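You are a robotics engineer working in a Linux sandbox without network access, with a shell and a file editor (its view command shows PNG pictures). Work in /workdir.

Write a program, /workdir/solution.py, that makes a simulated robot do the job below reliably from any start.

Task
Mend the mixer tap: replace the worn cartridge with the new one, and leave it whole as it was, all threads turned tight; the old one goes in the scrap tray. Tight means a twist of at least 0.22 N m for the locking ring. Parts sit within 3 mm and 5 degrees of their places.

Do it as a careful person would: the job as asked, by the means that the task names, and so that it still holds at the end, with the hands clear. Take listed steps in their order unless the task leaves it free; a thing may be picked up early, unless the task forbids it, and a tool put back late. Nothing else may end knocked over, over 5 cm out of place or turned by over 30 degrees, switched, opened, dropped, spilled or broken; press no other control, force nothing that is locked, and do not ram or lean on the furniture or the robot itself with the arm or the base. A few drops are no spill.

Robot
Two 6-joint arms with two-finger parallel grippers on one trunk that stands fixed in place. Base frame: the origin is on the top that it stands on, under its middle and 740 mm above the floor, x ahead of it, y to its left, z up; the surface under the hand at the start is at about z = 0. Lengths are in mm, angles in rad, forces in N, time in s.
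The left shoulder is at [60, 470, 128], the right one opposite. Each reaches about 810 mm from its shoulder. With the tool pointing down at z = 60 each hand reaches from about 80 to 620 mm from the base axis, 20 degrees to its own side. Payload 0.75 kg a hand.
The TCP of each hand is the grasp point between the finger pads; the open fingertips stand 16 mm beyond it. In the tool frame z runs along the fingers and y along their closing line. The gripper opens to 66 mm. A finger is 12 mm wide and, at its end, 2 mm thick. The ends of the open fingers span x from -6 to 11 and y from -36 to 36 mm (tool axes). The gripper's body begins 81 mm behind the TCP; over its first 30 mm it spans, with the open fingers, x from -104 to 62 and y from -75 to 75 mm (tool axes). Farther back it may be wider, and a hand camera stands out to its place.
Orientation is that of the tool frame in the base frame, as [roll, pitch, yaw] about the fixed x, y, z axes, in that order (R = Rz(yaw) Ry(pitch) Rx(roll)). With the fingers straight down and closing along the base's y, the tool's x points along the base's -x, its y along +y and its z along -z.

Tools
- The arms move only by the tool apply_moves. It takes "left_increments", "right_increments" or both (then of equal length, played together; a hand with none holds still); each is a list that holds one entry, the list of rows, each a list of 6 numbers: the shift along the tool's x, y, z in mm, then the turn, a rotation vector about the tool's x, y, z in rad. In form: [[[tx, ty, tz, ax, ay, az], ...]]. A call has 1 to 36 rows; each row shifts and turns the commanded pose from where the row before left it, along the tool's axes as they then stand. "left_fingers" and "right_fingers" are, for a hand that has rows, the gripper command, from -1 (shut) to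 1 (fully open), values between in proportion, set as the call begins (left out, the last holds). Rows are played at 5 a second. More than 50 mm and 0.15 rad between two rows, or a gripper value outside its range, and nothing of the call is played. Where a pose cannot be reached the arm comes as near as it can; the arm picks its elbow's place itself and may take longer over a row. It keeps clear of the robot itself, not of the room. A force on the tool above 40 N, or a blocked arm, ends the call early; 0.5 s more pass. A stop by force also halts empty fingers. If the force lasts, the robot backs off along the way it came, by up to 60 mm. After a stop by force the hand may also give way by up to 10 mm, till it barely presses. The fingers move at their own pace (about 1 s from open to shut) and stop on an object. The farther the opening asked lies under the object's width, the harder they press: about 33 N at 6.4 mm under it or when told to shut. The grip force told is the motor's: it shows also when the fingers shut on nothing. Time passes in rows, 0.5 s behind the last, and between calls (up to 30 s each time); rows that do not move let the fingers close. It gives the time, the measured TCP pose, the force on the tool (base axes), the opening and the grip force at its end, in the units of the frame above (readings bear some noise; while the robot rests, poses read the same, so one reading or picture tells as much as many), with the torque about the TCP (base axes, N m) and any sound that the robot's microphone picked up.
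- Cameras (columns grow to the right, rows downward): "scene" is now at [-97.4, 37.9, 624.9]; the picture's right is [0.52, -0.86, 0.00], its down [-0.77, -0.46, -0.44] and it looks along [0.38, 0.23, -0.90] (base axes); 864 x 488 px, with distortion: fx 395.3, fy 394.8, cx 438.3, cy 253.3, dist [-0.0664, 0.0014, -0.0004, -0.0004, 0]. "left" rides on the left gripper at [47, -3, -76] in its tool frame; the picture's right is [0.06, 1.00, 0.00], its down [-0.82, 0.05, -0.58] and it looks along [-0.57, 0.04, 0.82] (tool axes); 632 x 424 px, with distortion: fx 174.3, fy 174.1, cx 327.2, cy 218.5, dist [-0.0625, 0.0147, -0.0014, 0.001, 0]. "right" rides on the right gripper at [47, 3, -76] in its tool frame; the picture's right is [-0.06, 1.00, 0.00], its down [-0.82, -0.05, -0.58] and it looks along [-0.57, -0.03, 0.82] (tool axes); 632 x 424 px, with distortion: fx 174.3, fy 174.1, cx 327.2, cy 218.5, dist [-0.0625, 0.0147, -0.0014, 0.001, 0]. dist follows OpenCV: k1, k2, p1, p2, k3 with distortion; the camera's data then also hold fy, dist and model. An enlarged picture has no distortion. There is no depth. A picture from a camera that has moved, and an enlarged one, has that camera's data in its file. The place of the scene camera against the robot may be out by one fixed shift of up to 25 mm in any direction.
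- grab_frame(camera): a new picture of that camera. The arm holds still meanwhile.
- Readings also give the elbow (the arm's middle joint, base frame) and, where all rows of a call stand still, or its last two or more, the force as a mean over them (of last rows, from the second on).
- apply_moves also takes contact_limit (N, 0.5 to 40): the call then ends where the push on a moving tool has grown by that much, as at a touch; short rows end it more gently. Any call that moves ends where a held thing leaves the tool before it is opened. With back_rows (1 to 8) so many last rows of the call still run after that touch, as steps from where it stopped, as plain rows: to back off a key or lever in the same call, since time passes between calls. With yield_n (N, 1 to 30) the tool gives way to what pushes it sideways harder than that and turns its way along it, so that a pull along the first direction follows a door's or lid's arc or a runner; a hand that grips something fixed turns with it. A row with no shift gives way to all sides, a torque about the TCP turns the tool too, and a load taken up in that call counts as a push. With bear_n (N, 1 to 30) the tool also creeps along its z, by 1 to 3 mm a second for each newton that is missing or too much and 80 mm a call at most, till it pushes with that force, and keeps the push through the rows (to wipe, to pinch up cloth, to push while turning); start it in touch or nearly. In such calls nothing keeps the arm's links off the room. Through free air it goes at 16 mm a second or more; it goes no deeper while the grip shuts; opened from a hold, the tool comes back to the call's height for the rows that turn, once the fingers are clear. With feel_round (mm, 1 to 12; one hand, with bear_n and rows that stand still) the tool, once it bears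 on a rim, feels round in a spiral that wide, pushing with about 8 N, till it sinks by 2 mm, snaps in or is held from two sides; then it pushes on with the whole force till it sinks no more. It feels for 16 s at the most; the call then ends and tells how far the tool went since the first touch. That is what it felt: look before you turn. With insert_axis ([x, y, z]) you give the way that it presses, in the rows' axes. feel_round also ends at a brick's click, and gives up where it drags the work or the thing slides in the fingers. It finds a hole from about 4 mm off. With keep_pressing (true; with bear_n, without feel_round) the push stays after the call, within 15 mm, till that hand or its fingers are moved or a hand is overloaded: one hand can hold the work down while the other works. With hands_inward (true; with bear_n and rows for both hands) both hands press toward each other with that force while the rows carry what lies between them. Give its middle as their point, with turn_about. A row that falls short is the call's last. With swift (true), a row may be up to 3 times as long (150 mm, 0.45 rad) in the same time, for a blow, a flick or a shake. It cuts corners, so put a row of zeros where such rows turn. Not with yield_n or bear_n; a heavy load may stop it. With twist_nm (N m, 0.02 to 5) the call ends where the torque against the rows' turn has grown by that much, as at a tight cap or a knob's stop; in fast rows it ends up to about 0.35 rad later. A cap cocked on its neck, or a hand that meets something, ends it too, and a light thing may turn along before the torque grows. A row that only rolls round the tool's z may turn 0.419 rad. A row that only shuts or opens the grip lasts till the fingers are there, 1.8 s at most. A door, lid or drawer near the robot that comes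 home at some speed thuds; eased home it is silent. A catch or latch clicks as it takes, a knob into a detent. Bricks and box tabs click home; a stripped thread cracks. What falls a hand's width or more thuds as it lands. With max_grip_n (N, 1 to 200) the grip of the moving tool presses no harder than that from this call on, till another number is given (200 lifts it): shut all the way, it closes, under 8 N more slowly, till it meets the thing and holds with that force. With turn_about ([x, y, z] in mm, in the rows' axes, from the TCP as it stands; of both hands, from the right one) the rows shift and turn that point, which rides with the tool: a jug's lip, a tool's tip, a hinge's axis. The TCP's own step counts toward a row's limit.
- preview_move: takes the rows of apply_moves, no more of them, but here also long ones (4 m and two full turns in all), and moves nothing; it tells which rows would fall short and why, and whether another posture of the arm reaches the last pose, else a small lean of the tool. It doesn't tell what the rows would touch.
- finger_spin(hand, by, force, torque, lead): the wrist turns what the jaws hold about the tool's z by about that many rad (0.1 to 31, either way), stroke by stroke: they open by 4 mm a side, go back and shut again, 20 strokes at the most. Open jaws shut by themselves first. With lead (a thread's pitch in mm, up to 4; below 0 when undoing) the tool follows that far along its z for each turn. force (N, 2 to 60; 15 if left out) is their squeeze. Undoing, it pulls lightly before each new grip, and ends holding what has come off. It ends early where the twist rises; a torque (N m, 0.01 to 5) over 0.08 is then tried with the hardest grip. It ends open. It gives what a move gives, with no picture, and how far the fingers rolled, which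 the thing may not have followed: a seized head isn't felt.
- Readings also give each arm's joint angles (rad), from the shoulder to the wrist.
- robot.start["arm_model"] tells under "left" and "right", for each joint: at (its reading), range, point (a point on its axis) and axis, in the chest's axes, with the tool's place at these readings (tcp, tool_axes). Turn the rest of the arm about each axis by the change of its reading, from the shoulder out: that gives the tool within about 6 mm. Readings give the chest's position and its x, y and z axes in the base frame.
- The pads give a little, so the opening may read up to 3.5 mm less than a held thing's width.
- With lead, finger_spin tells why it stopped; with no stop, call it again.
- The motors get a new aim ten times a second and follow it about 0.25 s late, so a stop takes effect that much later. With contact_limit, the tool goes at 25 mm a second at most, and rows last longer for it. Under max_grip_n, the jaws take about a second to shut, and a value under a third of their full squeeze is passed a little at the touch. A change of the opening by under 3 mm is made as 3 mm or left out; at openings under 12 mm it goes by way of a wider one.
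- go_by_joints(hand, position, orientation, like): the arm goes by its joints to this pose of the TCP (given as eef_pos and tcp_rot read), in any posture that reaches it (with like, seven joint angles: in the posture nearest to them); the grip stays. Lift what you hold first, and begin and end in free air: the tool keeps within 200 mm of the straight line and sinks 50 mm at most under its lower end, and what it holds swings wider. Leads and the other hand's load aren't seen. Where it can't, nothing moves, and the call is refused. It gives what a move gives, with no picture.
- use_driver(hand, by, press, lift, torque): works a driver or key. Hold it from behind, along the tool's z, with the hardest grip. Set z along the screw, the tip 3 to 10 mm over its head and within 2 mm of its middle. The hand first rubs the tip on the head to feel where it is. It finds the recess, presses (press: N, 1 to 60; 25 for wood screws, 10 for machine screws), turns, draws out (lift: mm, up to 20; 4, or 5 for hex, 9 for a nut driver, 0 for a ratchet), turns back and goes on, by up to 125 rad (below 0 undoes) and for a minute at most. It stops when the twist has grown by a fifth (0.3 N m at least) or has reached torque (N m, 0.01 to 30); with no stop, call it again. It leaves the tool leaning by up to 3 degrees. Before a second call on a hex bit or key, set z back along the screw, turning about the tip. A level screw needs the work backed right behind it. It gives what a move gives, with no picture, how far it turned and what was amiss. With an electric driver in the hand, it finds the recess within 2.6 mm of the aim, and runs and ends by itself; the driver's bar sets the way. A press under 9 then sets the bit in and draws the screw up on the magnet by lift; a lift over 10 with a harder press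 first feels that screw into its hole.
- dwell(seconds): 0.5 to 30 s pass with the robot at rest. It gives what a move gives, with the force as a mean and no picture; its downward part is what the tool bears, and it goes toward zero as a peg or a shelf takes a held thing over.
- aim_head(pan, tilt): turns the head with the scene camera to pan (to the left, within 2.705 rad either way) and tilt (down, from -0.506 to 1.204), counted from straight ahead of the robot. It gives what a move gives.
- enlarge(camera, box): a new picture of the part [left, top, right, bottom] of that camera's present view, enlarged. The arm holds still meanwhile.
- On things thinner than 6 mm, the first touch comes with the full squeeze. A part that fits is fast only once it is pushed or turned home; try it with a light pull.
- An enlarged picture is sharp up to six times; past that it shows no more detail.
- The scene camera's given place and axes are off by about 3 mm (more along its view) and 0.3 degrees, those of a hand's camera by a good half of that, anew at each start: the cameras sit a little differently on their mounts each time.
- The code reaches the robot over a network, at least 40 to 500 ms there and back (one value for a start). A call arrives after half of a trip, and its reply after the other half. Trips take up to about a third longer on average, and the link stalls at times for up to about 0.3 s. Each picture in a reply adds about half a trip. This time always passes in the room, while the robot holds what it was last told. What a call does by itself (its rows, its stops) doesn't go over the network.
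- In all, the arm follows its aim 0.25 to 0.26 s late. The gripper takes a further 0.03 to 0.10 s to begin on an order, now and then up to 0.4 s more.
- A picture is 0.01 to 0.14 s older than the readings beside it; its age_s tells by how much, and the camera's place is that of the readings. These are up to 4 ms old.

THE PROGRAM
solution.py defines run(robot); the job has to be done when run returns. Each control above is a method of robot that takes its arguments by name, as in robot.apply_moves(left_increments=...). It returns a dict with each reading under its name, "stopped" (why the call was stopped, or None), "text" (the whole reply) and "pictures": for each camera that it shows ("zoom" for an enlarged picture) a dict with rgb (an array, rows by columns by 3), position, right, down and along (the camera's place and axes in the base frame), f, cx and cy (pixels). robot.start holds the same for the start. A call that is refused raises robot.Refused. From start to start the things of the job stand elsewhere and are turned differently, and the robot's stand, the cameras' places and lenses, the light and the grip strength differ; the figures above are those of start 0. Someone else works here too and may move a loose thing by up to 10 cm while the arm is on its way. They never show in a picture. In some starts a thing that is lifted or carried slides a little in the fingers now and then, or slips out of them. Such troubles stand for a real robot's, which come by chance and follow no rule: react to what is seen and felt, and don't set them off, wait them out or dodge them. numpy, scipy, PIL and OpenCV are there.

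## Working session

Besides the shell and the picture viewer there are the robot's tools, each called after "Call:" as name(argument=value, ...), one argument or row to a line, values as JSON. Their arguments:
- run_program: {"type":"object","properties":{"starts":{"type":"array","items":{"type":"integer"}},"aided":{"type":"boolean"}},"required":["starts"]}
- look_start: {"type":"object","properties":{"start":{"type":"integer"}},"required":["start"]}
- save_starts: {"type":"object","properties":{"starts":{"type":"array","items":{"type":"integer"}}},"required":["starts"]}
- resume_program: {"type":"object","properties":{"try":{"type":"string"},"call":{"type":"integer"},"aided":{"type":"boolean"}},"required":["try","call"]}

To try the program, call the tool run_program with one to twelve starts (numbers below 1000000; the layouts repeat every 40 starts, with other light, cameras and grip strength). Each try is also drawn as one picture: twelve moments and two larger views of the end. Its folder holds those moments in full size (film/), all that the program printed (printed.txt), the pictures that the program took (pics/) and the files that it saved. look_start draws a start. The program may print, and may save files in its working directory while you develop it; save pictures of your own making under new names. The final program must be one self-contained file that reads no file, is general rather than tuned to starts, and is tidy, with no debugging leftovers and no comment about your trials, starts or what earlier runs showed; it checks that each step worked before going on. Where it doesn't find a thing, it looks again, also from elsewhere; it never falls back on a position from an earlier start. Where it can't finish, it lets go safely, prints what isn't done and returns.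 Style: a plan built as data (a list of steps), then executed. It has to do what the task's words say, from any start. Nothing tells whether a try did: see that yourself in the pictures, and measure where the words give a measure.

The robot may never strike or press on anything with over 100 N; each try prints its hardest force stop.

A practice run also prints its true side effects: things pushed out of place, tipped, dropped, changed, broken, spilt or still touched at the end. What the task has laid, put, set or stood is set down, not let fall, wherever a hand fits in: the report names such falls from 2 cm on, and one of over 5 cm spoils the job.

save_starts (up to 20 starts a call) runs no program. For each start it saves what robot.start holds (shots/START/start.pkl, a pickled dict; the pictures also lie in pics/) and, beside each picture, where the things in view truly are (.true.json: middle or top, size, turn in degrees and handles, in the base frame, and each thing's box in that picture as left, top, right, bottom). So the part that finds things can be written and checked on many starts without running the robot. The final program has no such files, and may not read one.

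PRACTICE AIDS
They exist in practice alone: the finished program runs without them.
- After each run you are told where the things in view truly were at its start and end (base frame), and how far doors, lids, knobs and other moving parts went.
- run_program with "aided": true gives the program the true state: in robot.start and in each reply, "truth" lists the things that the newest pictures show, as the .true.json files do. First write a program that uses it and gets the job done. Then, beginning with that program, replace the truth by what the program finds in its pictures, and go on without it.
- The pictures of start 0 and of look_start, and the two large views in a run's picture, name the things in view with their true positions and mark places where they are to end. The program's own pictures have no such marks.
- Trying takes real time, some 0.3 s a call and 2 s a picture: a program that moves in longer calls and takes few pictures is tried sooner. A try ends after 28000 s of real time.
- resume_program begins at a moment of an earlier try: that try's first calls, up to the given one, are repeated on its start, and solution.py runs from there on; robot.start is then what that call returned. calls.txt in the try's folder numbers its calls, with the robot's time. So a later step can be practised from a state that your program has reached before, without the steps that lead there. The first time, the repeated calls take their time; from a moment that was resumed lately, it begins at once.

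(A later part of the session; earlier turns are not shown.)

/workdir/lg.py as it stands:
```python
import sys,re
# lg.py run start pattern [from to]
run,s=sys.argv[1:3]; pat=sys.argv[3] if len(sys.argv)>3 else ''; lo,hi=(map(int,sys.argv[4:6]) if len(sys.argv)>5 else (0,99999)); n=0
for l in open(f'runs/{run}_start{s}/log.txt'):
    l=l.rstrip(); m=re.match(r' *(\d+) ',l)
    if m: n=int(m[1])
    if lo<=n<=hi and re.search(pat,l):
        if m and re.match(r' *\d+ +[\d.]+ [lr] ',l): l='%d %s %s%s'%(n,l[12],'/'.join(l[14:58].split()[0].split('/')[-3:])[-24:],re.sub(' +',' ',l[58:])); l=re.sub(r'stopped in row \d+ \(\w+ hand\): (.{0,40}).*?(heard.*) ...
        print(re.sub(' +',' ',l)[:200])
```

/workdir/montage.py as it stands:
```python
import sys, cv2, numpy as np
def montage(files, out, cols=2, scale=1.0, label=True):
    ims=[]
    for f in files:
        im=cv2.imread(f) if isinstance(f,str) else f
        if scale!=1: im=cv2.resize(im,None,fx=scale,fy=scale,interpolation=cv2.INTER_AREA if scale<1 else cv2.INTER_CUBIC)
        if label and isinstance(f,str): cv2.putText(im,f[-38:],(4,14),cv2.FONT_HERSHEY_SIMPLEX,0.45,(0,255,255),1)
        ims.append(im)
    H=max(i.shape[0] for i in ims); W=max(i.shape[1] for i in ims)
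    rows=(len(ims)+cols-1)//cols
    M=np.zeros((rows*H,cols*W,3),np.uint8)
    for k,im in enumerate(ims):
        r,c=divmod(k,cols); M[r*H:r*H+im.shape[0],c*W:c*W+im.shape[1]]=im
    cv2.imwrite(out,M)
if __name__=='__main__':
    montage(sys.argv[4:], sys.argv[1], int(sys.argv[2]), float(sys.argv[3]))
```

View /workdir/runs/019_start1/film.png

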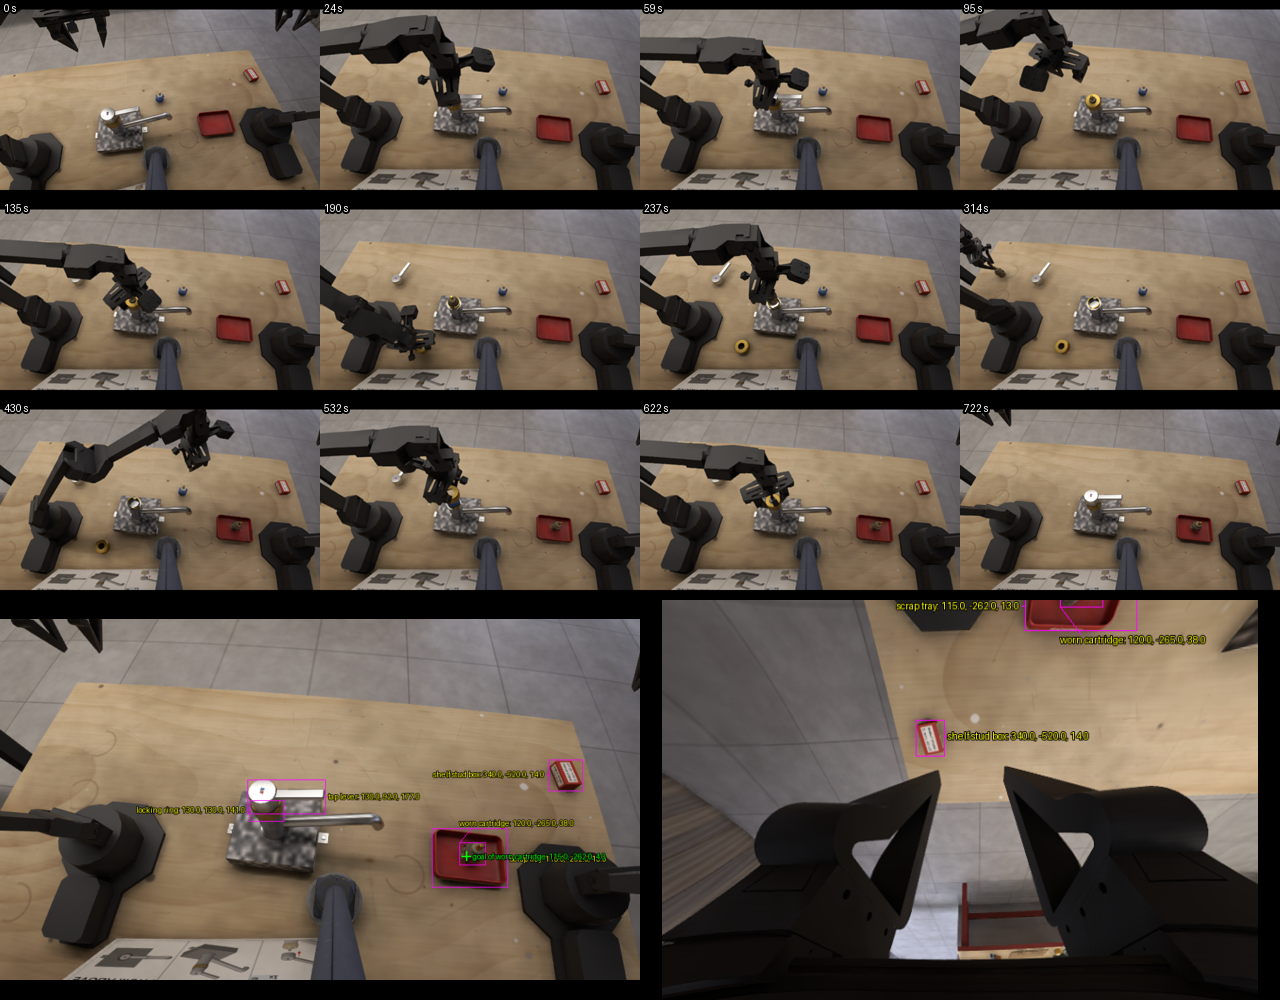

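```bash
cd /workdir && for s in 0 1 2 3 4 5 6 7 8 9 10 11; do echo == $s; python3 lg.py 019 $s 'TROUBLE|STOP|stopped|on_tap.*seat|Traceback' | sed 's/MATCH //; s/grip_on_tap\/see_on_tap//; s/leave_on_tap\/is_seated\/see_on_tap/left/' | cut -c1-150; done
```

```text
== 0
 20 remove/take_off/pull_loose/ lever share 1.00 seat [0.1 0.2 0.2] turn [ 0.2 0. -0.1] (0.2 s)
 62 remove/take_off/unscrew/ locking ring share 0.80 seat [-0.2 0.7 -0.3] turn [-0.6 0.6 0. ] (0.3 s)
 129 scrap_worn/fetch/take_off/pull_loose/ worn cartridge share 0.79 seat [-1.2 -0.1 2.2] turn [0.1 0.1 0.1] (0.5 s)
 232 picture left fit_new/left
 232 fit_new/left new cartridge share 0.82 seat [0.3 0.6 1.9] turn [0.2 0.1 0.1] (0.4 s)
 346 picture left fit_ring/left
 346 fit_ring/left locking ring share 0.73 seat [-0.6 -0.2 0.1] turn [ 0.4 -0.5 0. ] (0.2 s)
 411 picture left fit_lever/left
 411 fit_lever/left lever share 1.00 seat [-0.2 0.1 0.4] turn [0.1 0. 0. ] (0.1 s)
== 1
 25 remove/take_off/pull_loose/ lever share 0.89 seat [-0.3 0.3 0. ] turn [0.1 0. 0.4] (0.2 s)
 66 remove/take_off/unscrew/ locking ring share 0.67 seat [-0.6 -0.2 0.4] turn [ 0.5 -0.3 -0. ] (0.3 s)
 136 scrap_worn/fetch/take_off/pull_loose/ worn cartridge share 0.72 seat [0.1 0.3 1.7] turn [-0.1 0.3 0.2] (0.4 s)
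 155 TROUBLE scrap_worn/fetch/put_aside: there is no room for the worn cartridge
 323 picture left fit_new/left
 323 fit_new/left new cartridge share 0.74 seat [ 0.3 -0.3 1.6] turn [-0.2 -0.1 -0.7] (0.3 s)
 433 picture left fit_ring/left
 433 fit_ring/left locking ring share 0.67 seat [0.3 0.5 0.1] turn [-0.3 0.6 0. ] (0.2 s)
 500 picture left fit_lever/left
 500 fit_lever/left lever share 0.97 seat [-0.4 -0. 0. ] turn [ 0.1 0. -0.2] (0.2 s)
== 2
 20 remove/take_off/pull_loose/ lever share 0.99 seat [ 0.1 -0.3 -0.1] turn [ 0.1 -0. -0. ] (0.2 s)
 59 remove/take_off/unscrew/ locking ring share 0.75 seat [-0.6 0.4 -0.8] turn [-0.6 0.5 -0. ] (0.2 s)
 129 scrap_worn/fetch/take_off/pull_loose/ worn cartridge share 0.78 seat [-0.3 -0.1 0.8] turn [ 0.2 -0.2 0.1] (0.4 s)
 223 picture left fit_new/left
 223 fit_new/left new cartridge share 0.77 seat [0.3 0.2 1.4] turn [ 0.2 0.2 -0.5] (0.3 s)
 341 picture left fit_ring/left
 341 fit_ring/left locking ring share 0.47 none (0.2 s)
342 l see_on_tap/travel/follow p -0.2 0.8 174.0 tilt 1.0 q6-1.11 F 12.1-24.0 6.3 tw 0.00 w 66.0
 343 picture left fit_ring/left
 343 fit_ring/left locking ring share 0.82 seat [-0.4 -0. -0.4] turn [-0.2 -0.5 0.1] (0.2 s)
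 396 picture left fit_lever/left
 396 fit_lever/left lever share 0.98 seat [-0.5 -0. -0.4] turn [0.1 0.1 0.4] (0.1 s)
== 3
 20 remove/take_off/pull_loose/ lever share 0.99 seat [-0.3 -0.3 -0.5] turn [ 0.2 0. -0.2] (0.2 s)
 34 TROUBLE remove/take_off/pull_loose/grip_on_tap/grasp: the fingers missed the lever
 40 remove/take_off/pull_loose/ lever share 0.98 seat [-0.5 -0.1 0.1] turn [ 0.2 0. -0.1] (0.2 s)
 79 remove/take_off/unscrew/ locking ring share 0.76 seat [-0.5 1.1 -0.2] turn [-0.6 0.3 -0. ] (0.2 s)
 144 scrap_worn/fetch/take_off/pull_loose/ worn cartridge share 0.77 seat [-1.4 -0.5 1. ] turn [ 0. -0.1 0.1] (0.4 s)
 259 picture left fit_new/left
 259 fit_new/left new cartridge share 0.76 seat [ 0.6 -0.2 1.8] turn [-0.1 0.1 -0.3] (0.4 s)
 370 picture left fit_ring/left
 370 fit_ring/left locking ring share 0.73 seat [-1.8 -0.6 -0.1] turn [ 0.2 -0.6 0. ] (0.2 s)
 434 picture left fit_lever/left
 434 fit_lever/left lever share 0.96 seat [ 0.1 0.7 -0.2] turn [0.2 0.1 0.4] (0.2 s)
== 4
 31 remove/take_off/pull_loose/ lever share 0.98 seat [0.1 0.4 0.1] turn [ 0.2 -0. 0.1] (0.1 s)
 72 remove/take_off/unscrew/ locking ring share 0.78 seat [ 0.5 0.2 -0.1] turn [-0.5 0.6 -0. ] (0.2 s)
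 144 scrap_worn/fetch/take_off/pull_loose/ worn cartridge share 0.77 seat [-0.6 0.7 1.3] turn [ 0.3 -0.2 0.1] (0.4 s)
 253 picture left fit_new/left
 253 fit_new/left new cartridge share 0.77 seat [-0.1 0.7 1.5] turn [ 0. -0. -0.3] (0.3 s)
 364 picture left fit_ring/left
 364 fit_ring/left locking ring share 0.75 seat [-0.1 0.4 -0. ] turn [ 0.2 -0.7 -0. ] (0.2 s)
 425 picture left fit_lever/left
 425 fit_lever/left lever share 0.99 seat [0.2 0.5 0.3] turn [ 0.2 -0. -0.4] (0.1 s)
== 5
 29 remove/take_off/pull_loose/ lever share 1.00 seat [-0.2 -0.2 -0.1] turn [ 0. 0. -0.1] (0.2 s)
 70 remove/take_off/unscrew/ locking ring share 0.81 seat [-0.3 0.5 0.1] turn [-0.8 0.4 -0. ] (0.2 s)
 132 scrap_worn/fetch/take_off/pull_loose/ worn cartridge share 0.80 seat [-1.3 -0.5 1.1] turn [-0.1 -0.2 -0.1] (0.4 s)
 237 picture left fit_new/left
 237 fit_new/left new cartridge share 0.78 seat [ 0.3 -0.1 1.6] turn [-0.1 -0. -0.1] (0.4 s)
 352 picture left fit_ring/left
 352 fit_ring/left locking ring share 0.73 seat [-1.2 -0.6 -0. ] turn [ 0.1 -0.6 -0. ] (0.2 s)
 407 picture left fit_lever/left
 407 fit_lever/left lever share 1.00 seat [-0.6 -0.3 -0. ] turn [0. 0. 1.4] (0.2 s)
== 6
 20 remove/take_off/pull_loose/ lever share 0.92 seat [-0.1 -0.2 -0.3] turn [ 0.1 -0.1 -0. ] (0.2 s)
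 47 TROUBLE remove/take_off/pull_loose/grip_on_tap/grasp: the fingers missed the lever
 53 remove/take_off/pull_loose/ lever share 0.93 seat [-0.2 -0.1 0.1] turn [ 0.1 -0.1 -0. ] (0.2 s)
 95 remove/take_off/unscrew/ locking ring share 0.78 seat [ 0.1 0.5 -0.1] turn [-0.7 0.5 -0. ] (0.2 s)
 153 scrap_worn/fetch/take_off/pull_loose/ worn cartridge share 0.69 seat [-1.1 -0.5 1.3] turn [-0.1 -0.2 0.1] (0.4 s)
 262 picture left fit_new/left
 262 fit_new/left new cartridge share 0.74 seat [-0.4 -0.2 2. ] turn [ 0.1 -0. -0.4] (0.4 s)
 392 picture left fit_ring/left
 392 fit_ring/left locking ring share 0.74 seat [-1. -0.8 -0. ] turn [ 0.2 -0.8 0. ] (0.2 s)
 444 picture left fit_lever/left
 444 fit_lever/left lever share 0.93 seat [-0.2 -0.4 0.1] turn [ 0.1 -0.1 -0.4] (0.2 s)
== 7
 25 remove/take_off/pull_loose/ lever share 0.99 seat [-0.1 -0.2 -0. ] turn [ 0.2 0. -0.1] (0.2 s)
 64 remove/take_off/unscrew/ locking ring share 0.79 seat [ 0.2 1. -0.4] turn [-0.6 0.6 0. ] (0.2 s)
 136 scrap_worn/fetch/take_off/pull_loose/ worn cartridge share 0.74 seat [-1. -0.4 1.1] turn [ 0. -0.1 -0. ] (0.4 s)
 245 picture left fit_new/left
 245 fit_new/left new cartridge share 0.77 seat [-0.3 0.2 1.3] turn [ 0.1 0.1 -0.1] (0.3 s)
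 372 picture left fit_ring/left
 372 fit_ring/left locking ring share 0.80 seat [-0.9 0. -0.2] turn [ 0. -0.7 0. ] (0.2 s)
 433 picture left fit_lever/left
 433 fit_lever/left lever share 1.00 seat [-0.2 0. -0.2] turn [0.2 0. 0. ] (0.1 s)
== 8
 33 remove/take_off/pull_loose/ lever share 1.00 seat [-0.5 -0.1 -0.4] turn [ 0.2 -0. -0. ] (0.1 s)
 73 remove/take_off/unscrew/ locking ring share 0.78 seat [0. 0.4 0. ] turn [-0.6 0.5 -0. ] (0.2 s)
 144 scrap_worn/fetch/take_off/pull_loose/ worn cartridge share 0.73 seat [-0.9 -0.2 1.2] turn [ 0.1 -0.2 0. ] (0.3 s)
 241 picture left fit_new/left
 241 fit_new/left new cartridge share 0.75 seat [-0. 0.1 1.3] turn [0.2 0.1 0.1] (0.3 s)
 358 picture left fit_ring/left
 358 fit_ring/left locking ring share 0.73 seat [-0.9 -0.2 -0.1] turn [ 0.1 -0.6 0. ] (0.2 s)
 419 picture left fit_lever/left
 419 fit_lever/left lever share 1.00 seat [-0.3 0.2 -0.1] turn [ 0.2 -0. -0.1] (0.2 s)
== 9
 25 remove/take_off/pull_loose/ lever share 0.93 seat [-0.4 -0.1 0.4] turn [ 0.1 -0. -0.2] (0.2 s)
 50 TROUBLE remove/take_off/pull_loose/grip_on_tap/grasp: the fingers missed the lever
 57 remove/take_off/pull_loose/ lever share 0.93 seat [-0.2 0.1 0.5] turn [ 0.1 -0.1 -0.1] (0.2 s)
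 97 remove/take_off/unscrew/ locking ring share 0.76 seat [-0.3 1. 0.2] turn [-0.8 0.6 0. ] (0.2 s)
 159 scrap_worn/fetch/take_off/pull_loose/ worn cartridge share 0.70 seat [-1.4 -0.3 1.6] turn [-0.1 -0.2 -0.1] (0.4 s)
 271 picture left fit_new/left
 271 fit_new/left new cartridge share 0.70 seat [ 0.4 -0.4 2.3] turn [-0. 0.2 -0.1] (0.3 s)
 394 picture left fit_ring/left
 394 fit_ring/left locking ring share 0.77 seat [-1.5 1.4 0.2] turn [-0.9 0.2 -0. ] (0.2 s)
 457 picture left fit_lever/left
 457 fit_lever/left lever share 0.93 seat [-0.6 -0.1 0.7] turn [ 0.1 -0.1 0. ] (0.2 s)
== 10
 28 remove/take_off/pull_loose/ lever share 0.99 seat [-0. 0.1 -0.2] turn [ 0.1 -0. -0.1] (0.1 s)
 68 remove/take_off/unscrew/ locking ring share 0.77 seat [ 0.2 0.6 -0.4] turn [-0.7 0.6 0. ] (0.2 s)
 131 scrap_worn/fetch/take_off/pull_loose/ worn cartridge share 0.75 seat [-0.7 -0.5 1.1] turn [ 0. -0.1 0.2] (0.4 s)
234 l see_on_tap/travel/follow p -0.0 1.5 205.7 tilt 0.8 q6-0.01 F 7.2-20.8 6.8 tw 0.00 w 39.5
 235 picture left fit_new/left
 235 fit_new/left new cartridge share 0.78 seat [-1.3 0.1 1.1] turn [ 0. -0.1 -0.7] (0.4 s)
 358 picture left fit_ring/left
 358 fit_ring/left locking ring share 0.76 seat [-0.6 -0.3 -0.2] turn [ 0.3 -0.6 0. ] (0.2 s)
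 418 picture left fit_lever/left
 418 fit_lever/left lever share 0.99 seat [ 0. -0.2 -0.4] turn [ 0.1 -0. 0.3] (0.1 s)
== 11
 30 remove/take_off/pull_loose/ lever share 0.93 seat [-0.4 -0.4 0.1] turn [ 0.2 -0. -0. ] (0.1 s)
 79 remove/take_off/unscrew/ locking ring share 0.77 seat [-0.9 0.6 0.3] turn [-0.7 0.4 0. ] (0.2 s)
 139 scrap_worn/fetch/take_off/pull_loose/ worn cartridge share 0.73 seat [-1.1 -0.4 1.6] turn [ 0.1 -0.3 -0. ] (0.3 s)
 155 TROUBLE scrap_worn: the scrap tray cannot be reached in this grip
 285 picture left fit_new/left
 285 fit_new/left new cartridge share 0.73 seat [0.4 0. 2.3] turn [-0. 0. 0.6] (0.3 s)
 398 picture left fit_ring/left
 398 fit_ring/left locking ring share 0.70 seat [-1.1 -0.8 0.4] turn [ 0.4 -0.5 -0. ] (0.2 s)
 458 picture left fit_lever/left
 458 fit_lever/left lever share 0.98 seat [-0.2 -0.2 0.4] turn [ 0.2 -0.1 0.2] (0.2 s)
```

```bash
cd /workdir && python3 lg.py 019 3 '' 18 46; echo; python3 lg.py 019 6 '' 18 60; sed -n 1,60p src/57_parts.py
```

```text
18 l oose/grip_on_tap/fingers p -0.8 -21.7 240.2 tilt 3.7 q6 2.06 F -3.6 5.6 -3.7 tw 0.02 w 66.1
19 l see_on_tap/travel/follow p 0.1 -0.2 226.7 tilt 0.5 q6-0.50 F 14.0-25.1 10.1 tw 0.01 w 66.1
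 20 picture left remove/take_off/pull_loose/grip_on_tap/see_on_tap
 20 MATCH remove/take_off/pull_loose/grip_on_tap/see_on_tap lever share 0.99 seat [-0.3 -0.3 -0.5] turn [ 0.2 0. -0.2] (0.2 s)
21 l grasp/settle/nudge p 0.1 0.6 223.8 tilt 0.1 q6-0.51 F 14.0-27.2 10.6 tw-0.07 w 66.1
22 l grasp/lower/nudge p 0.6 0.1 220.3 tilt 0.2 q6-0.52 F 6.2-11.9 2.2 tw-0.05 w 66.1
23 l grasp/lower/nudge p -0.0 0.3 216.6 tilt 0.2 q6-0.52 F 14.0-27.5 11.0 tw-0.04 w 66.1
24 l grasp/lower/nudge p -0.0 0.7 214.6 tilt 0.4 q6-0.51 F 14.2-25.3 10.2 tw 0.05 w 66.1
25 l grasp/lower/nudge p -0.6 0.9 208.9 tilt 0.0 q6-0.51 F 15.0-27.8 9.2 tw 0.09 w 66.1
26 l grasp/lower/nudge p -0.4 0.9 205.5 tilt 0.2 q6-0.51 F 15.1-26.7 8.9 tw-0.08 w 66.1
27 l grasp/lower/nudge p -0.5 0.6 201.5 tilt 0.2 q6-0.51 F 13.2-27.4 8.7 tw-0.00 w 66.1
28 l grasp/lower/nudge p 0.0 -0.3 198.3 tilt 0.1 q6-0.51 F 13.2-26.4 9.0 tw 0.04 w 66.1
29 l grasp/lower/nudge p 0.7 -1.1 193.8 tilt 0.1 q6-0.51 F 14.4-26.6 8.6 tw 0.02 w 66.1
30 l grasp/lower/nudge p 0.5 -0.1 190.1 tilt 0.3 q6-0.51 F 14.5-25.5 7.4 tw 0.01 w 66.1
31 l grasp/lower/nudge p -0.2 0.7 185.6 tilt 0.2 q6-0.51 F 14.3-25.7 7.7 tw 0.01 w 66.1
32 l grasp/lower/nudge p 0.4 -0.3 179.7 tilt 0.0 q6-0.51 F 3.3 -8.0 6.9 tw-0.06 w 66.1
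33 l grasp/lower/nudge p 0.1 0.1 174.2 tilt 0.2 q6-0.51 F 3.9 -5.2 6.4 tw 0.01 w 66.1
34 l rip_on_tap/grasp/fingers p -0.3 0.4 173.7 tilt 0.2 q6-0.51 F -1.3 3.8 1.9 tw-0.01 w 47.1
 34 TROUBLE remove/take_off/pull_loose/grip_on_tap/grasp: the fingers missed the lever
35 l free_hands/press p -0.3 0.3 173.7 tilt 0.2 q6-0.51 F 2.3 -5.2 -1.0 tw-0.09 w 47.1
36 l free_hands/fingers p -0.5 0.8 173.9 tilt 0.2 q6-0.51 F 2.4 -4.4 -0.6 tw-0.02 w 66.1
37 l free_hands/move/follow p -0.4 1.7 214.3 tilt 0.2 q6-0.51 F-13.3 23.0 -12.0 tw-0.06 w 66.1
38 l oose/grip_on_tap/fingers p -0.6 1.7 214.5 tilt 0.2 q6-0.51 F-13.1 23.6 -11.2 tw-0.07 w 66.1
39 l see_on_tap/travel/follow p 0.9 2.1 235.1 tilt 0.6 q6-0.51 F-11.4 21.0 -11.6 tw 0.03 w 66.1
 40 picture left remove/take_off/pull_loose/grip_on_tap/see_on_tap
 40 MATCH remove/take_off/pull_loose/grip_on_tap/see_on_tap lever share 0.98 seat [-0.5 -0.1 0.1] turn [ 0.2 0. -0.1] (0.2 s)
41 l grasp/settle/nudge p -0.8 0.2 224.9 tilt 0.2 q6-0.51 F 13.8-25.9 10.7 tw-0.04 w 66.1
42 l grasp/settle/nudge p 1.2 -0.2 224.7 tilt 0.4 q6-0.51 F 6.1-10.3 0.1 tw-0.05 w 66.1
43 l grasp/settle/nudge p 1.2 0.3 225.3 tilt 0.3 q6-0.51 F 9.6-17.8 6.3 tw-0.00 w 66.1
44 l grasp/settle/nudge p 0.5 0.5 225.2 tilt 0.2 q6-0.51 F -2.8 4.5 -8.0 tw-0.04 w 66.1
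45 l grasp/lower/nudge p -2.0 -1.0 220.3 tilt 0.4 q6-0.51 F 14.6-28.6 10.8 tw 0.06 w 66.1
46 l grasp/lower/nudge p -0.0 0.2 217.0 tilt 0.3 q6-0.51 F 13.5-25.0 8.9 tw-0.00 w 66.1

18 l oose/grip_on_tap/fingers p -1.0 -21.1 241.7 tilt 3.8 q6 2.06 F -0.8 1.3 0.0 tw 0.05 w 66.0
19 l see_on_tap/travel/follow p 0.1 0.5 228.6 tilt 0.4 q6-0.53 F 13.4-24.3 10.0 tw-0.00 w 66.0
 20 picture left remove/take_off/pull_loose/grip_on_tap/see_on_tap
 20 MATCH remove/take_off/pull_loose/grip_on_tap/see_on_tap lever share 0.92 seat [-0.1 -0.2 -0.3] turn [ 0.1 -0.1 -0. ] (0.2 s)
21 l grasp/settle/nudge p -0.7 0.6 222.5 tilt 0.3 q6-0.53 F 12.6-25.2 9.1 tw-0.04 w 66.0
22 l grasp/settle/nudge p 1.2 -0.1 224.9 tilt 0.7 q6-0.54 F 2.1 -3.7 -2.2 tw-0.01 w 66.0
23 l grasp/settle/nudge p 0.7 -0.5 227.9 tilt 0.9 q6-0.54 F -6.1 11.5 -9.7 tw-0.04 w 66.0
24 l grasp/settle/nudge p -1.7 -1.2 216.8 tilt 0.7 q6-0.54 F -8.6 14.5 -5.6 tw-0.05 w 66.0
25 l grasp/settle/nudge p -2.1 -0.6 217.1 tilt 0.6 q6-0.54 F 6.9-10.3 0.0 tw 0.02 w 66.0
26 l grasp/settle/nudge p 0.7 0.7 225.4 tilt 0.2 q6-0.54 F 11.6-21.5 7.6 tw 0.04 w 66.0
27 l grasp/settle/nudge p -0.6 -0.4 227.0 tilt 0.7 q6-0.53 F-12.4 21.9 -10.9 tw-0.01 w 66.0
28 l grasp/settle/nudge p -0.5 -0.9 225.7 tilt 0.5 q6-0.54 F -9.8 16.7 -7.9 tw-0.06 w 66.0
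29 l grasp/lower/nudge p 1.3 0.1 223.2 tilt 0.1 q6-0.54 F 13.8-25.5 9.9 tw-0.09 w 66.0
30 l grasp/lower/nudge p 0.1 -0.1 221.5 tilt 0.4 q6-0.54 F 7.3-10.3 2.0 tw 0.02 w 66.0
31 l grasp/lower/nudge p -0.7 0.7 215.8 tilt 0.1 q6-0.54 F 13.0-22.9 9.4 tw 0.04 w 66.0
32 l grasp/lower/nudge p 0.5 -0.1 212.7 tilt 0.3 q6-0.54 F 13.2-26.6 10.5 tw-0.01 w 66.0
33 l grasp/lower/nudge p 0.7 0.0 208.9 tilt 0.2 q6-0.54 F 14.5-25.0 9.8 tw 0.02 w 66.0
34 l grasp/lower/nudge p 1.2 0.2 198.3 tilt 0.5 q6-0.54 F 1.8 -5.3 4.1 tw-0.02 w 66.0
35 l grasp/lower/nudge p 1.1 0.6 193.8 tilt 0.3 q6-0.54 F 12.6-22.3 7.3 tw-0.02 w 66.0
36 l grasp/lower/nudge p 0.0 0.6 192.8 tilt 0.4 q6-0.54 F 12.5-22.0 8.3 tw-0.01 w 66.0
37 l grasp/lower/nudge p 0.7 -0.2 186.2 tilt 0.2 q6-0.54 F -1.2 1.8 2.4 tw 0.05 w 66.0
38 l grasp/lower/nudge p 0.4 0.4 183.1 tilt 0.2 q6-0.53 F 12.3-21.4 7.1 tw-0.00 w 66.0
39 l grasp/lower/nudge p 0.0 0.6 179.8 tilt 0.2 q6-0.54 F 1.9 -4.1 6.5 tw-0.02 w 66.0
40 l grasp/lower/nudge p -0.2 0.0 171.8 tilt 0.7 q6-0.54 F -4.0 5.4 0.0 tw-0.00 w 66.0
41 l grasp/settle/nudge p -0.2 -0.6 176.3 tilt 0.4 q6-0.54 F 11.7-22.3 6.9 tw-0.01 w 66.0
42 l grasp/settle/nudge p 1.1 -0.7 170.4 tilt 0.7 q6-0.54 F -8.8 14.9 -5.0 tw 0.04 w 66.0
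43 l grasp/settle/nudge p 0.1 0.5 175.2 tilt 0.1 q6-0.53 F 9.9-15.9 3.8 tw 0.04 w 66.0
44 l grasp/settle/nudge p -0.6 0.3 177.1 tilt 0.5 q6-0.53 F 12.7-22.9 6.4 tw-0.00 w 66.0
45 l grasp/settle/nudge p -0.8 -0.3 177.3 tilt 0.4 q6-0.53 F-10.9 20.6 -7.7 tw 0.02 w 66.0
46 l grasp/settle/nudge p 0.2 0.1 173.5 tilt 0.2 q6-0.53 F 2.8 -7.1 5.7 tw-0.06 w 66.0
47 l rip_on_tap/grasp/fingers p 0.6 -0.2 171.5 tilt 0.4 q6-0.53 F -0.5 -0.8 3.2 tw-0.07 w 51.1
 47 TROUBLE remove/take_off/pull_loose/grip_on_tap/grasp: the fingers missed the lever
48 l free_hands/press p 0.8 -0.2 171.5 tilt 0.4 q6-0.53 F 6.8-12.3 3.4 tw 0.03 w 51.1
49 l free_hands/fingers p 0.8 -0.2 171.5 tilt 0.4 q6-0.53 F 8.4-14.5 4.8 tw-0.00 w 66.0
50 l free_hands/move/follow p 0.9 0.0 213.5 tilt 0.1 q6-0.53 F-11.5 22.2 -10.9 tw 0.01 w 66.0
51 l oose/grip_on_tap/fingers p 0.9 0.1 213.7 tilt 0.1 q6-0.53 F -4.8 9.1 -2.8 tw 0.03 w 66.0
52 l see_on_tap/travel/follow p 1.2 0.4 232.4 tilt 0.5 q6-0.53 F -8.2 16.0 -9.6 tw-0.05 w 66.0
 53 picture left remove/take_off/pull_loose/grip_on_tap/see_on_tap
 53 MATCH remove/take_off/pull_loose/grip_on_tap/see_on_tap lever share 0.93 seat [-0.2 -0.1 0.1] turn [ 0.1 -0.1 -0. ] (0.2 s)
54 l grasp/settle/nudge p 0.6 0.5 224.6 tilt 0.1 q6-0.53 F 14.6-26.3 10.6 tw 0.02 w 66.0
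55 l grasp/lower/nudge p 0.0 1.0 223.0 tilt 0.1 q6-0.54 F 10.8-18.4 7.1 tw 0.07 w 66.0
56 l grasp/lower/nudge p -0.1 0.5 218.0 tilt 0.1 q6-0.53 F 13.1-26.2 9.9 tw-0.01 w 66.0
57 l grasp/lower/nudge p -0.2 0.2 215.1 tilt 0.1 q6-0.54 F 13.8-25.3 10.4 tw-0.07 w 66.0
58 l grasp/lower/nudge p 0.1 -0.4 210.7 tilt 0.0 q6-0.53 F 13.6-25.6 9.9 tw-0.05 w 66.0
59 l grasp/lower/nudge p 0.8 -0.4 206.4 tilt 0.2 q6-0.54 F 13.4-25.6 9.2 tw-0.07 w 66.0
60 l grasp/lower/nudge p 0.4 -0.2 202.2 tilt 0.2 q6-0.54 F 15.4-24.7 8.6 tw-0.00 w 66.0
# ---------------------------------------------------------------- the parts

class Part:
    """A part of the tap: where it sits, how it looks and how it is held.

    seat is the height of its foot on the tap, clear the lift that frees it from there, and period the turn
    after which it looks the same. grip is the height at which it is held, width what the fingers then read.
    drums are its solid pieces, circles and lines its edges, flanks the drums whose sides stand out
    against the ground, and faces circles on it with the colour they have.
    """

    tilt_cost = 150                 # room, in mm per rad, that has to be gained by a slanting grip
    grip_yaws = np.radians(np.arange(0, 360, 15))
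    lines, flanks = NO_EDGES, []

    def __init__(self, name):
        self.name = name
        self.balls = balls([0, 0, self.radius / 2], [0, 0, max(self.height - self.radius, self.radius / 2)], self.radius + 2)

    def grip_at(self, pose, yaw, tilt=0.0):
        """The tool's pose for holding the part where it stands; yaw is counted from the part's own."""
        return pose @ pointing_down([0, 0, self.grip], yaw) @ frame([0, 0, 0], rotation([0, tilt, 0]))

    def tinted(self, view, pose):
        """Whether what stands at this pose has the part's tint, where a part of the same shape has another."""
        return True

    def blindness(self, yaw):
        """From 0 to 1, how badly the hand camera sees which way the part is turned in such a grip."""
        return 0.0

    def above(self, grip, gap):
        """The tool drawn back from a grip till the fingertips are that far over the part."""
        return backed(grip, self.height - self.grip + FINGERTIP + gap)

    def bounds(self, pose, margin):
        """Points round the part, for enlarging a picture."""
        return placed(pose, np.vstack([around([0, 0, z], radius + margin) for radius, *ends in self.drums for z in ends]))


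class Lever(Part):
    seat, height, radius, period, clear = 155, 45, 22.5, 2 * np.pi, 34
    grip, width, opening, grip_yaws = 20, 43.5, 64, [np.pi, 0]
    drums = [(20.3, 0, 34.9)]
    circles = circles((20.6, 35))
    lines = lines(0.65, *([[x, side * y, 36.1] for x, y in [(-3.05, 0.3), (3.05, 0.3), (3.05, 5), (-3.05, 5), (-3.05, 0.3)]]
                          for side in (1, -1)))
    faces = {"grey": [(10, 35), (17, 35)]}

    def __init__(self, name):
        super().__init__(name)
        self.balls = np.vstack([self.balls, balls([20, 0, 32], [92, 0, 40], 11)])


class Ring(Part):
    seat, height, radius, period, clear = 129, 25, 26.6, 1e-6, 60
    grip, width, opening = 20, 52, 66
    drums = [(26.3, 0, 22.6)]
    circles = circles((26.6, 0), (26.6, 22.7), (24.1, 25.2), (12.5, 25.2))
    faces = {"brass": [(18, 25.2), (25.4, 24), (26.6, 12)]}
```

```bash
cd /workdir && grep -n "grip," src_v2/57_parts.py; python3 lg.py 019 1 '' 150 215 | grep -v nudge | cut -c1-160; echo; python3 lg.py 019 11 '' 150 225 | grep -v nudge| cut -c1-160
```

```text
26:    def above(self, grip, gap):
28:        return backed(grip, self.height - self.grip + FINGERTIP + gap)
37:    grip, width, opening, grip_yaws = 20, 43.5, 64, [np.pi, 0]
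51:    grip, width, opening = 19.5, 52, 66
59:    grip, width, opening, tilts = 57, 20.5, 40, [0.0, 0.17, -0.17, 0.34, -0.34]
150 l ake_off/pull_loose/press p -0.2 0.0 170.7 tilt 0.2 q6-0.29 F 0.7 1.9 -8.9 tw 0.03 w 20.6
151 l ake_off/pull_loose/press p -0.0 0.1 172.6 tilt 0.1 q6-0.29 F 1.0 -2.9 -5.2 tw 0.01 w 20.6
152 l ake_off/pull_loose/press p 0.1 0.3 173.9 tilt 0.2 q6-0.29 F 0.2 3.0 -10.5 tw 0.01 w 20.6
153 l take_off/move/follow p -0.1 -0.5 206.7 tilt 0.9 q6-0.29 F 0.0 0.8 -7.7 tw 0.05 w 20.6
 154 picture left scrap_worn/fetch/take_off/check_hold
 154 MATCH scrap_worn/fetch/take_off/check_hold worn cartridge share 0.86 at [138.3 133.7 150.4] off [ 0.4 -0.2 0.5] turn [ 0.1 0.1 -0.2] held [-0.8 0.3 56.3] (
 155 picture scene scrap_worn/fetch/put_aside/parking
 155 TROUBLE scrap_worn/fetch/put_aside: there is no room for the worn cartridge
156 l free_hands/fingers p 0.2 -0.6 208.3 tilt 0.7 q6-0.29 F 0.7 0.1 -7.5 tw 0.07 w 20.6
157 l free_hands/move/follow p 0.3 -1.1 214.8 tilt 0.8 q6-0.29 F -1.1 3.4 -8.6 tw-0.04 w 20.6
 158 picture scene free_hands/put_aside/parking
160 l carry/travel/follow p 279.4 585.8 84.3 tilt 2.1 q6-0.03 F 1.1 1.8 5.3 tw 0.02 w 20.6
 161 picture left free_hands/put_aside/carry/check_hold
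 161 MATCH free_hands/put_aside/carry/check_hold worn cartridge share 0.87 at [280. 584.7 27. ] off [ 0.1 0.3 -1.1] turn [ 0. -0.1 -0.6] held [-0.9 0.6 57.3] (0
162 l set_down/move/follow p 281.4 585.3 67.0 tilt 2.1 q6-0.02 F 1.1 1.9 6.0 tw-0.02 w 20.6
168 l put_aside/set_down/press p 280.9 589.0 58.0 tilt 0.7 q6 0.00 F -0.7 0.3 4.8 tw 0.02 w 20.6
169 l set_down/let_go/fingers p 281.4 587.8 58.3 tilt 1.0 q6-0.00 F 1.0 0.9 1.3 tw 0.06 w 39.6
170 l let_go/move/follow p 280.8 586.8 94.5 tilt 1.5 q6-0.00 F 0.6 0.1 -8.5 tw 0.01 w 39.6
171 l free_hands/press p 281.4 586.4 95.4 tilt 1.7 q6-0.00 F 3.4 1.5 2.3 tw 0.00 w 39.6
172 l free_hands/fingers p 281.2 586.7 95.4 tilt 1.7 q6-0.00 F -0.3 0.6 -0.2 tw 0.01 w 59.5
173 l free_hands/move/follow p 279.5 591.1 210.7 tilt 2.2 q6-0.00 F 0.7 -1.5 -8.6 tw 0.00 w 59.5
 174 picture scene scrap_worn/search_tray/see_tray
TRAY scene True (array([ 119.6 , -264.42]), 90)
175 l fetch/pick/fingers p 279.5 591.3 214.1 tilt 2.0 q6-0.00 F 4.4 1.7 -1.2 tw-0.02 w 39.6
176 l search/travel/follow p 280.2 591.1 213.4 tilt 0.3 q6-1.57 F 0.3 1.3 6.0 tw-0.03 w 39.6
 177 picture left scrap_worn/fetch/pick/search/spot
 178 picture left scrap_worn/fetch/pick/search/spot
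 178 MATCH scrap_worn/fetch/pick/search/spot worn cartridge share 0.74 at [282.2 587.8 0.7] off [0.9 0.5 0.7] turn [-0.3 0.1 0.7] (0.3 s)
179 l pick/travel/follow p 280.6 590.8 211.7 tilt 0.6 q6-1.56 F 2.5 1.0 1.2 tw 0.06 w 39.6
180 l pick/move/follow p 282.1 588.6 101.1 tilt 0.6 q6-1.56 F 1.3 1.4 5.9 tw 0.06 w 39.6
 181 picture left scrap_worn/fetch/pick
 181 MATCH scrap_worn/fetch/pick worn cartridge share 0.00 none (0.3 s)
182 l pick/move/follow p 280.7 590.5 211.4 tilt 0.7 q6-1.56 F -0.4 -1.5 -7.8 tw 0.01 w 39.6
183 l fetch/pick/fingers p 280.7 591.5 214.0 tilt 0.7 q6-1.56 F 2.3 0.0 -3.4 tw-0.03 w 39.6
184 l search/travel/follow p 279.8 591.5 212.2 tilt 0.6 q6-1.56 F 0.1 1.1 5.6 tw 0.03 w 39.6
 185 picture left scrap_worn/fetch/pick/search/spot
 186 picture left scrap_worn/fetch/pick/search/spot
 186 MATCH scrap_worn/fetch/pick/search/spot worn cartridge share 0.75 at [301.2 655.6 0.3] off [ 1.4 -0.6 0.3] turn [-0.1 0. 2.7] (0.3 s)
187 l pick/travel/follow p 299.4 659.9 212.0 tilt 0.9 q6 1.46 F 1.3 1.7 5.9 tw 0.02 w 39.6
188 l pick/move/follow p 300.9 655.8 98.6 tilt 1.1 q6 1.46 F 0.5 2.7 5.6 tw 0.06 w 39.6
 189 picture left scrap_worn/fetch/pick
 189 MATCH scrap_worn/fetch/pick worn cartridge share 0.75 at [299.6 656.4 1.4] off [-0.8 1.6 1.1] turn [ -0.1 0. -39.9] (0.3 s)
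202 l pick/grasp/fingers p 299.0 656.7 57.9 tilt 0.5 q6 1.46 F 2.7 1.2 7.1 tw-0.01 w 20.6
203 l pick/move/follow p 298.7 656.1 64.1 tilt 0.6 q6 1.46 F -0.9 -2.3 -9.3 tw 0.00 w 20.6
204 l pick/move/follow p 297.5 656.2 93.0 tilt 0.6 q6 1.46 F -0.1 -0.1 -9.0 tw 0.02 w 20.6
 205 picture left scrap_worn/fetch/pick/check_hold
 205 MATCH scrap_worn/fetch/pick/check_hold worn cartridge share 0.79 at [296.9 655.6 36.5] off [-1.3 -0.3 0.1] turn [0.2 0. 1.7] held [-0.5 0.9 56.4] (0.8 s)
 206 picture scene scrap_worn/fetch/put_aside/parking
208 l carry/travel/follow p 285.1 29.3 97.2 tilt 1.3 q6 0.41 F 1.4 -3.4 4.6 tw-0.03 w 20.6
 209 picture left scrap_worn/fetch/put_aside/carry/check_hold
 209 MATCH scrap_worn/fetch/put_aside/carry/check_hold worn cartridge share 0.76 at [286.7 29.5 39.7] off [ 0.5 -0.3 -1.1] turn [ 0.1 -0.1 0.4] held [ 0.1 0.6 5
210 l set_down/move/follow p 285.6 28.8 76.9 tilt 1.4 q6 0.41 F 2.2 -3.9 4.5 tw-0.03 w 20.6

152 l rip_on_tap/grasp/fingers p 0.5 -0.7 171.4 tilt 0.0 q6-0.54 F-10.0 16.8 -2.6 tw 0.01 w 20.5
153 l ake_off/pull_loose/press p 0.4 -0.5 173.9 tilt 0.3 q6-0.54 F 7.2-13.3 0.2 tw-0.02 w 20.5
154 l take_off/move/follow p -1.1 -1.2 213.9 tilt 0.1 q6-0.54 F-12.2 21.7 -11.5 tw-0.05 w 20.5
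 155 picture left scrap_worn/fetch/take_off/check_hold
 155 MATCH scrap_worn/fetch/take_off/check_hold worn cartridge share 0.86 at [319.5 14.6 156.4] off [-1.3 -0.9 0.3] turn [ 0.3 0.1 -0.4] held [-1.7 0.1 57.5] (0
 155 TROUBLE scrap_worn: the scrap tray cannot be reached in this grip
156 l free_hands/fingers p -1.2 -1.2 214.0 tilt 0.2 q6-0.54 F-11.4 19.4 -10.0 tw-0.07 w 20.5
157 l free_hands/move/follow p -1.4 -1.5 218.1 tilt 0.2 q6-0.54 F-11.2 22.4 -10.8 tw-0.06 w 20.5
 158 picture scene free_hands/put_aside/parking
160 l carry/travel/follow p 138.9 56.0 88.3 tilt 0.5 q6-0.40 F -0.2 -2.7 4.9 tw-0.00 w 20.5
 161 picture left free_hands/put_aside/carry/check_hold
 161 MATCH free_hands/put_aside/carry/check_hold worn cartridge share 0.86 at [138.9 53.7 30.1] off [-0.2 0.1 -0.7] turn [-0. -0. 0.] held [-2. 0. 58.2] (0.6 s)
162 l set_down/move/follow p 140.2 54.8 71.2 tilt 0.5 q6-0.39 F -0.7 -2.6 4.9 tw 0.00 w 20.5
170 l put_aside/set_down/press p 140.7 50.6 60.0 tilt 0.7 q6-0.40 F 0.7 -5.4 1.5 tw-0.01 w 20.5
171 l set_down/let_go/fingers p 140.7 50.5 60.0 tilt 0.7 q6-0.40 F -0.7 1.3 -0.2 tw 0.01 w 39.5
172 l let_go/move/follow p 141.3 50.5 95.8 tilt 1.0 q6-0.40 F 0.8 -0.7 -7.7 tw-0.06 w 39.5
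173 l free_hands/press p 141.5 50.3 96.9 tilt 1.1 q6-0.40 F -1.0 0.5 0.5 tw 0.01 w 39.5
174 l free_hands/fingers p 141.7 50.4 96.8 tilt 1.1 q6-0.40 F 0.5 -4.8 1.9 tw-0.02 w 59.5
175 l free_hands/move/follow p 141.8 51.5 208.5 tilt 0.8 q6-0.40 F 0.3 2.3 -7.4 tw-0.01 w 59.5
 176 picture scene scrap_worn/search_tray/see_tray
TRAY scene True (array([317.84, 267.83]), 105)
177 l fetch/pick/fingers p 141.4 52.0 210.5 tilt 0.8 q6-0.40 F 0.3 1.3 -6.0 tw 0.03 w 39.5
179 l search/travel/follow p 141.2 48.7 213.2 tilt 0.1 q6 1.17 F 3.8-15.2 5.1 tw 0.04 w 39.5
 180 picture left scrap_worn/fetch/pick/search/spot
 181 picture left scrap_worn/fetch/pick/search/spot
 181 MATCH scrap_worn/fetch/pick/search/spot worn cartridge share 0.70 at [141.6 49.8 2. ] off [-0.9 1.2 2. ] turn [0.2 0.1 0.5] (0.4 s)
183 l pick/travel/follow p 142.4 48.8 209.9 tilt 0.0 q6 1.17 F 0.8 -6.1 0.7 tw-0.01 w 39.5
184 l pick/move/follow p 141.8 49.8 101.9 tilt 0.1 q6 1.17 F 0.1 -2.5 5.0 tw 0.03 w 39.5
 185 picture left scrap_worn/fetch/pick
 185 MATCH scrap_worn/fetch/pick worn cartridge share 0.72 at [141.4 49.4 2.2] off [-0.4 0.2 0.2] turn [ 0. -0. -0.1] (0.4 s)
201 l pick/grasp/fingers p 142.4 47.4 61.2 tilt 0.7 q6 1.17 F 0.8 -4.8 -1.8 tw-0.03 w 20.5
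202 l pick/move/follow p 142.3 47.2 67.9 tilt 0.7 q6 1.17 F 0.0 -0.4 -8.7 tw-0.01 w 20.5
203 l pick/move/follow p 142.2 48.5 97.1 tilt 0.7 q6 1.17 F 0.7 0.9 -8.3 tw-0.04 w 20.5
 204 picture left scrap_worn/fetch/pick/check_hold
 204 MATCH scrap_worn/fetch/pick/check_hold worn cartridge share 0.84 at [141.6 48.8 38.3] off [-1.7 -0.7 0.2] turn [-0.3 0.1 0. ] held [ 0.7 0.9 58.8] (0.7 s)
206 l carry/travel/follow p 330.3 267.1 109.9 tilt 0.8 q6-0.41 F 1.9 -0.5 4.6 tw 0.01 w 20.5
 207 picture left scrap_worn/carry/check_hold
 207 MATCH scrap_worn/carry/check_hold worn cartridge share 0.90 at [329.9 267.7 51.1] off [-0. 0.2 -0. ] turn [-0.1 -0. -0.2] held [ 0.9 0.8 58.8] (0.6 s)
 208 picture left scrap_worn/see_tray
TRAY left True (array([326.17, 260.05]), 105)
209 l set_down/move/follow p 330.8 267.3 76.8 tilt 1.0 q6-0.42 F 0.2 -1.6 5.6 tw-0.02 w 20.5
216 l crap_worn/set_down/press p 330.4 269.7 64.1 tilt 0.4 q6-0.40 F 0.3 -1.1 2.7 tw 0.03 w 20.5
217 l set_down/let_go/fingers p 330.5 269.7 64.1 tilt 0.5 q6-0.40 F 0.3 -0.4 -0.1 tw 0.02 w 39.5
218 l let_go/move/follow p 331.1 268.6 100.7 tilt 1.0 q6-0.41 F 0.5 -1.1 -8.4 tw 0.05 w 39.5
 219 picture left scrap_worn/see_tray
TRAY left True (array([326.84, 258.27]), 105)
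220 l fetch/pick/fingers p 331.5 268.5 101.4 tilt 1.0 q6-0.41 F 0.4 -1.3 -7.6 tw 0.03 w 39.5
221 l search/travel/follow p 191.8 366.1 210.5 tilt 0.2 q6 0.82 F 6.0 -4.3 5.4 tw-0.00 w 39.5
 222 picture left fit_new/bring_over/fetch/pick/search/spot
 223 picture left fit_new/bring_over/fetch/pick/search/spot
 223 MATCH fit_new/bring_over/fetch/pick/search/spot new cartridge share 0.74 at [192.9 364.6 1. ] off [-0.5 -0.9 1. ] turn [-0.2 0.1 -0. ] (0.3 s)
224 l pick/travel/follow p 193.4 366.0 210.6 tilt 0.4 q6 0.82 F -4.2 3.3 -3.9 tw 0.04 w 39.5
225 l pick/move/follow p 194.7 365.6 100.7 tilt 0.3 q6 0.81 F 0.2 0.5 6.4 tw-0.03 w 39.5
```

```bash
cd /workdir && cat off.py; for s in 0 1 2 3 4 5 6 7 8 9 10 11; do echo -n "$s: "; python3 lg.py 019 $s 'grasp/fingers' | awk '{for(i=1;i<=NF;i++){if($i=="tilt"||$i~/^tilt/)z=$(i-1); if($i=="w")w=$(i+1)}; printf "%s/%s  ", z, w}'; echo; done
```

```text
"""offline helpers: loads the program's parts into this namespace"""
import glob,json,pickle,sys,os
for _f in sorted(glob.glob('/workdir/src/[1-8]*.py')): exec(compile(open(_f).read(),_f,'exec'))
from scipy.optimize import least_squares
from plot import panel,save
from montage import montage
np.set_printoptions(precision=2, suppress=True, linewidth=190)
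def load(path):
    path=path.replace('.png','').replace('.json',''); d=json.load(open(path+'.json')); d['rgb']=cv2.imread(path+'.png')[:,:,::-1].copy(); return d
def recs(run):
    out=[]; f=open(f'/workdir/runs/{run}/rec.pkl','rb')
    while True:
        try: out.append(pickle.load(f))
        except (EOFError,pickle.UnpicklingError): return out
class Stub:
    def __init__(s,start): s.start=start
def shot(s): return pickle.load(open(f'/workdir/shots/{s}/start.pkl','rb'))
def things(s): return {t['name']:t for c in ('scene','left','right') for t in json.load(open(f'/workdir/shots/{s}/pics/000_{c}.true.json'))['things']}
def draw(view,sets,box=None,scale=1.5,gamma=0.7,text=''):
    x0,y0,x1,y1=box or (0,0,*view.size); c=cv2.resize(view.rgb[y0:y1,x0:x1,::-1],None,fx=scale,fy=scale,interpolation=cv2.INTER_CUBIC); c=np.clip(255*(c/255.)**gamma,0,255).astype(np.uint8)
    for uv,col in zip(sets,[(0,255,0),(0,0,255),(255,0,255),(255,255,0),(0,255,255)]*5):
        for u,v in (np.reshape(uv,(-1,2))-[x0,y0]+.5)*scale-.5:
            if 0<=u<c.shape[1] and 0<=v<c.shape[0]: cv2.circle(c,(int(round(u)),int(round(v))),1,col,-1)
    cv2.putText(c,text,(4,16),0,0.5,(0,255,255),1)
    return c
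def views(run):
    V=pickle.load(open(f'/workdir/runs/{run}/views.pkl','rb')); files=sorted(f for f in glob.glob(f'/workdir/runs/{run}/pics/*.png') if not os.path.basename(f).startswith('000'))
    R=[(n,r) for n,(name,kw,r,who) in enumerate(recs(run)) if name in('grab_frame','enlarge')]
    assert len(R)==len(files),(len(R),len(files)); byn={n:f for (n,r),f in zip(R,files)}
    for v in V:
        v['file']=byn[v['n']]; v['run']=run
    return V
def as_view_old(v):
    view=View(load(v['file']),v['pose']); view.angles=v['angles']; return view
class _H: pass
def as_view(v):
    view=View(load(v['file']),v['pose']); view.angles=v['angles']; wood=v['wood'] if 'wood' in v else v['woods'][v['side']]
    view.colours=Colours(view.rgb,wood); view.n=v['n']
    if v['side']!='scene':
        h=_H(); h.width=v['width']; h.mount=v['mount']; view.covered=finger_mask(view,h)
    return view
def overlay(view,part,pose,size=400,text=''):
    m=Match(view,part); uv=[view.pixels(placed(pose,m._visible(pose,e)[0])) for e in (m._round_edges(pose),part.lines)]; c=view.pixels(part.bounds(pose,8)); lo=np.clip(c.min(0)-15,0,view.size-20).astype(int); hi=np.clip(c.max(0)+15,lo+20,view.size).astype(int)
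    return draw(view,uv,(*lo,*hi),size/(hi-lo).max(),text=text)
PARTS={p.name:p for p in (LEVER,RING,WORN,NEW)}
0: 175.7/43.1  147.5/51.5  171.2/20.7  57.9/20.7  19.1/51.7  19.4/43.1  
1: 173.5/43.0  151.0/52.9  170.4/20.6  57.9/20.6  58.5/20.2  60.8/20.6  18.9/52.9  21.6/43.0  
2: 173.4/43.2  148.0/51.6  170.3/20.6  56.6/20.2  18.7/52.6  18.4/43.2  
3: 173.7/47.1  175.1/42.9  147.6/52.1  170.7/33.4  171.2/40.3  173.9/20.5  59.3/33.1  59.3/40.3  62.2/20.1  20.8/52.8  23.5/42.9  
4: 175.6/43.1  148.0/52.4  172.4/20.4  59.9/20.2  18.0/52.4  20.0/43.1  
5: 175.0/43.0  148.5/51.5  170.7/20.7  58.8/20.7  19.5/51.8  19.4/43.0  
6: 171.5/51.1  175.7/42.8  147.2/51.8  174.0/20.8  57.8/33.5  58.3/40.6  61.3/20.5  27.1/51.5  25.9/43.1  
7: 174.7/43.2  149.6/52.8  171.0/20.6  57.4/20.6  16.7/52.8  20.9/43.2  
8: 174.3/43.1  150.4/51.9  169.7/20.6  58.9/20.6  18.8/51.7  21.4/43.0  
9: 172.2/47.3  174.2/43.2  148.7/52.6  172.5/20.4  59.8/20.6  23.7/51.6  21.0/43.2  
10: 175.7/43.0  148.0/52.9  169.9/20.6  58.3/20.6  18.4/51.4  18.9/43.0  
11: 175.3/43.0  149.9/51.8  171.4/20.5  61.2/20.5  59.6/20.5  22.0/51.8  21.2/43.0  
```

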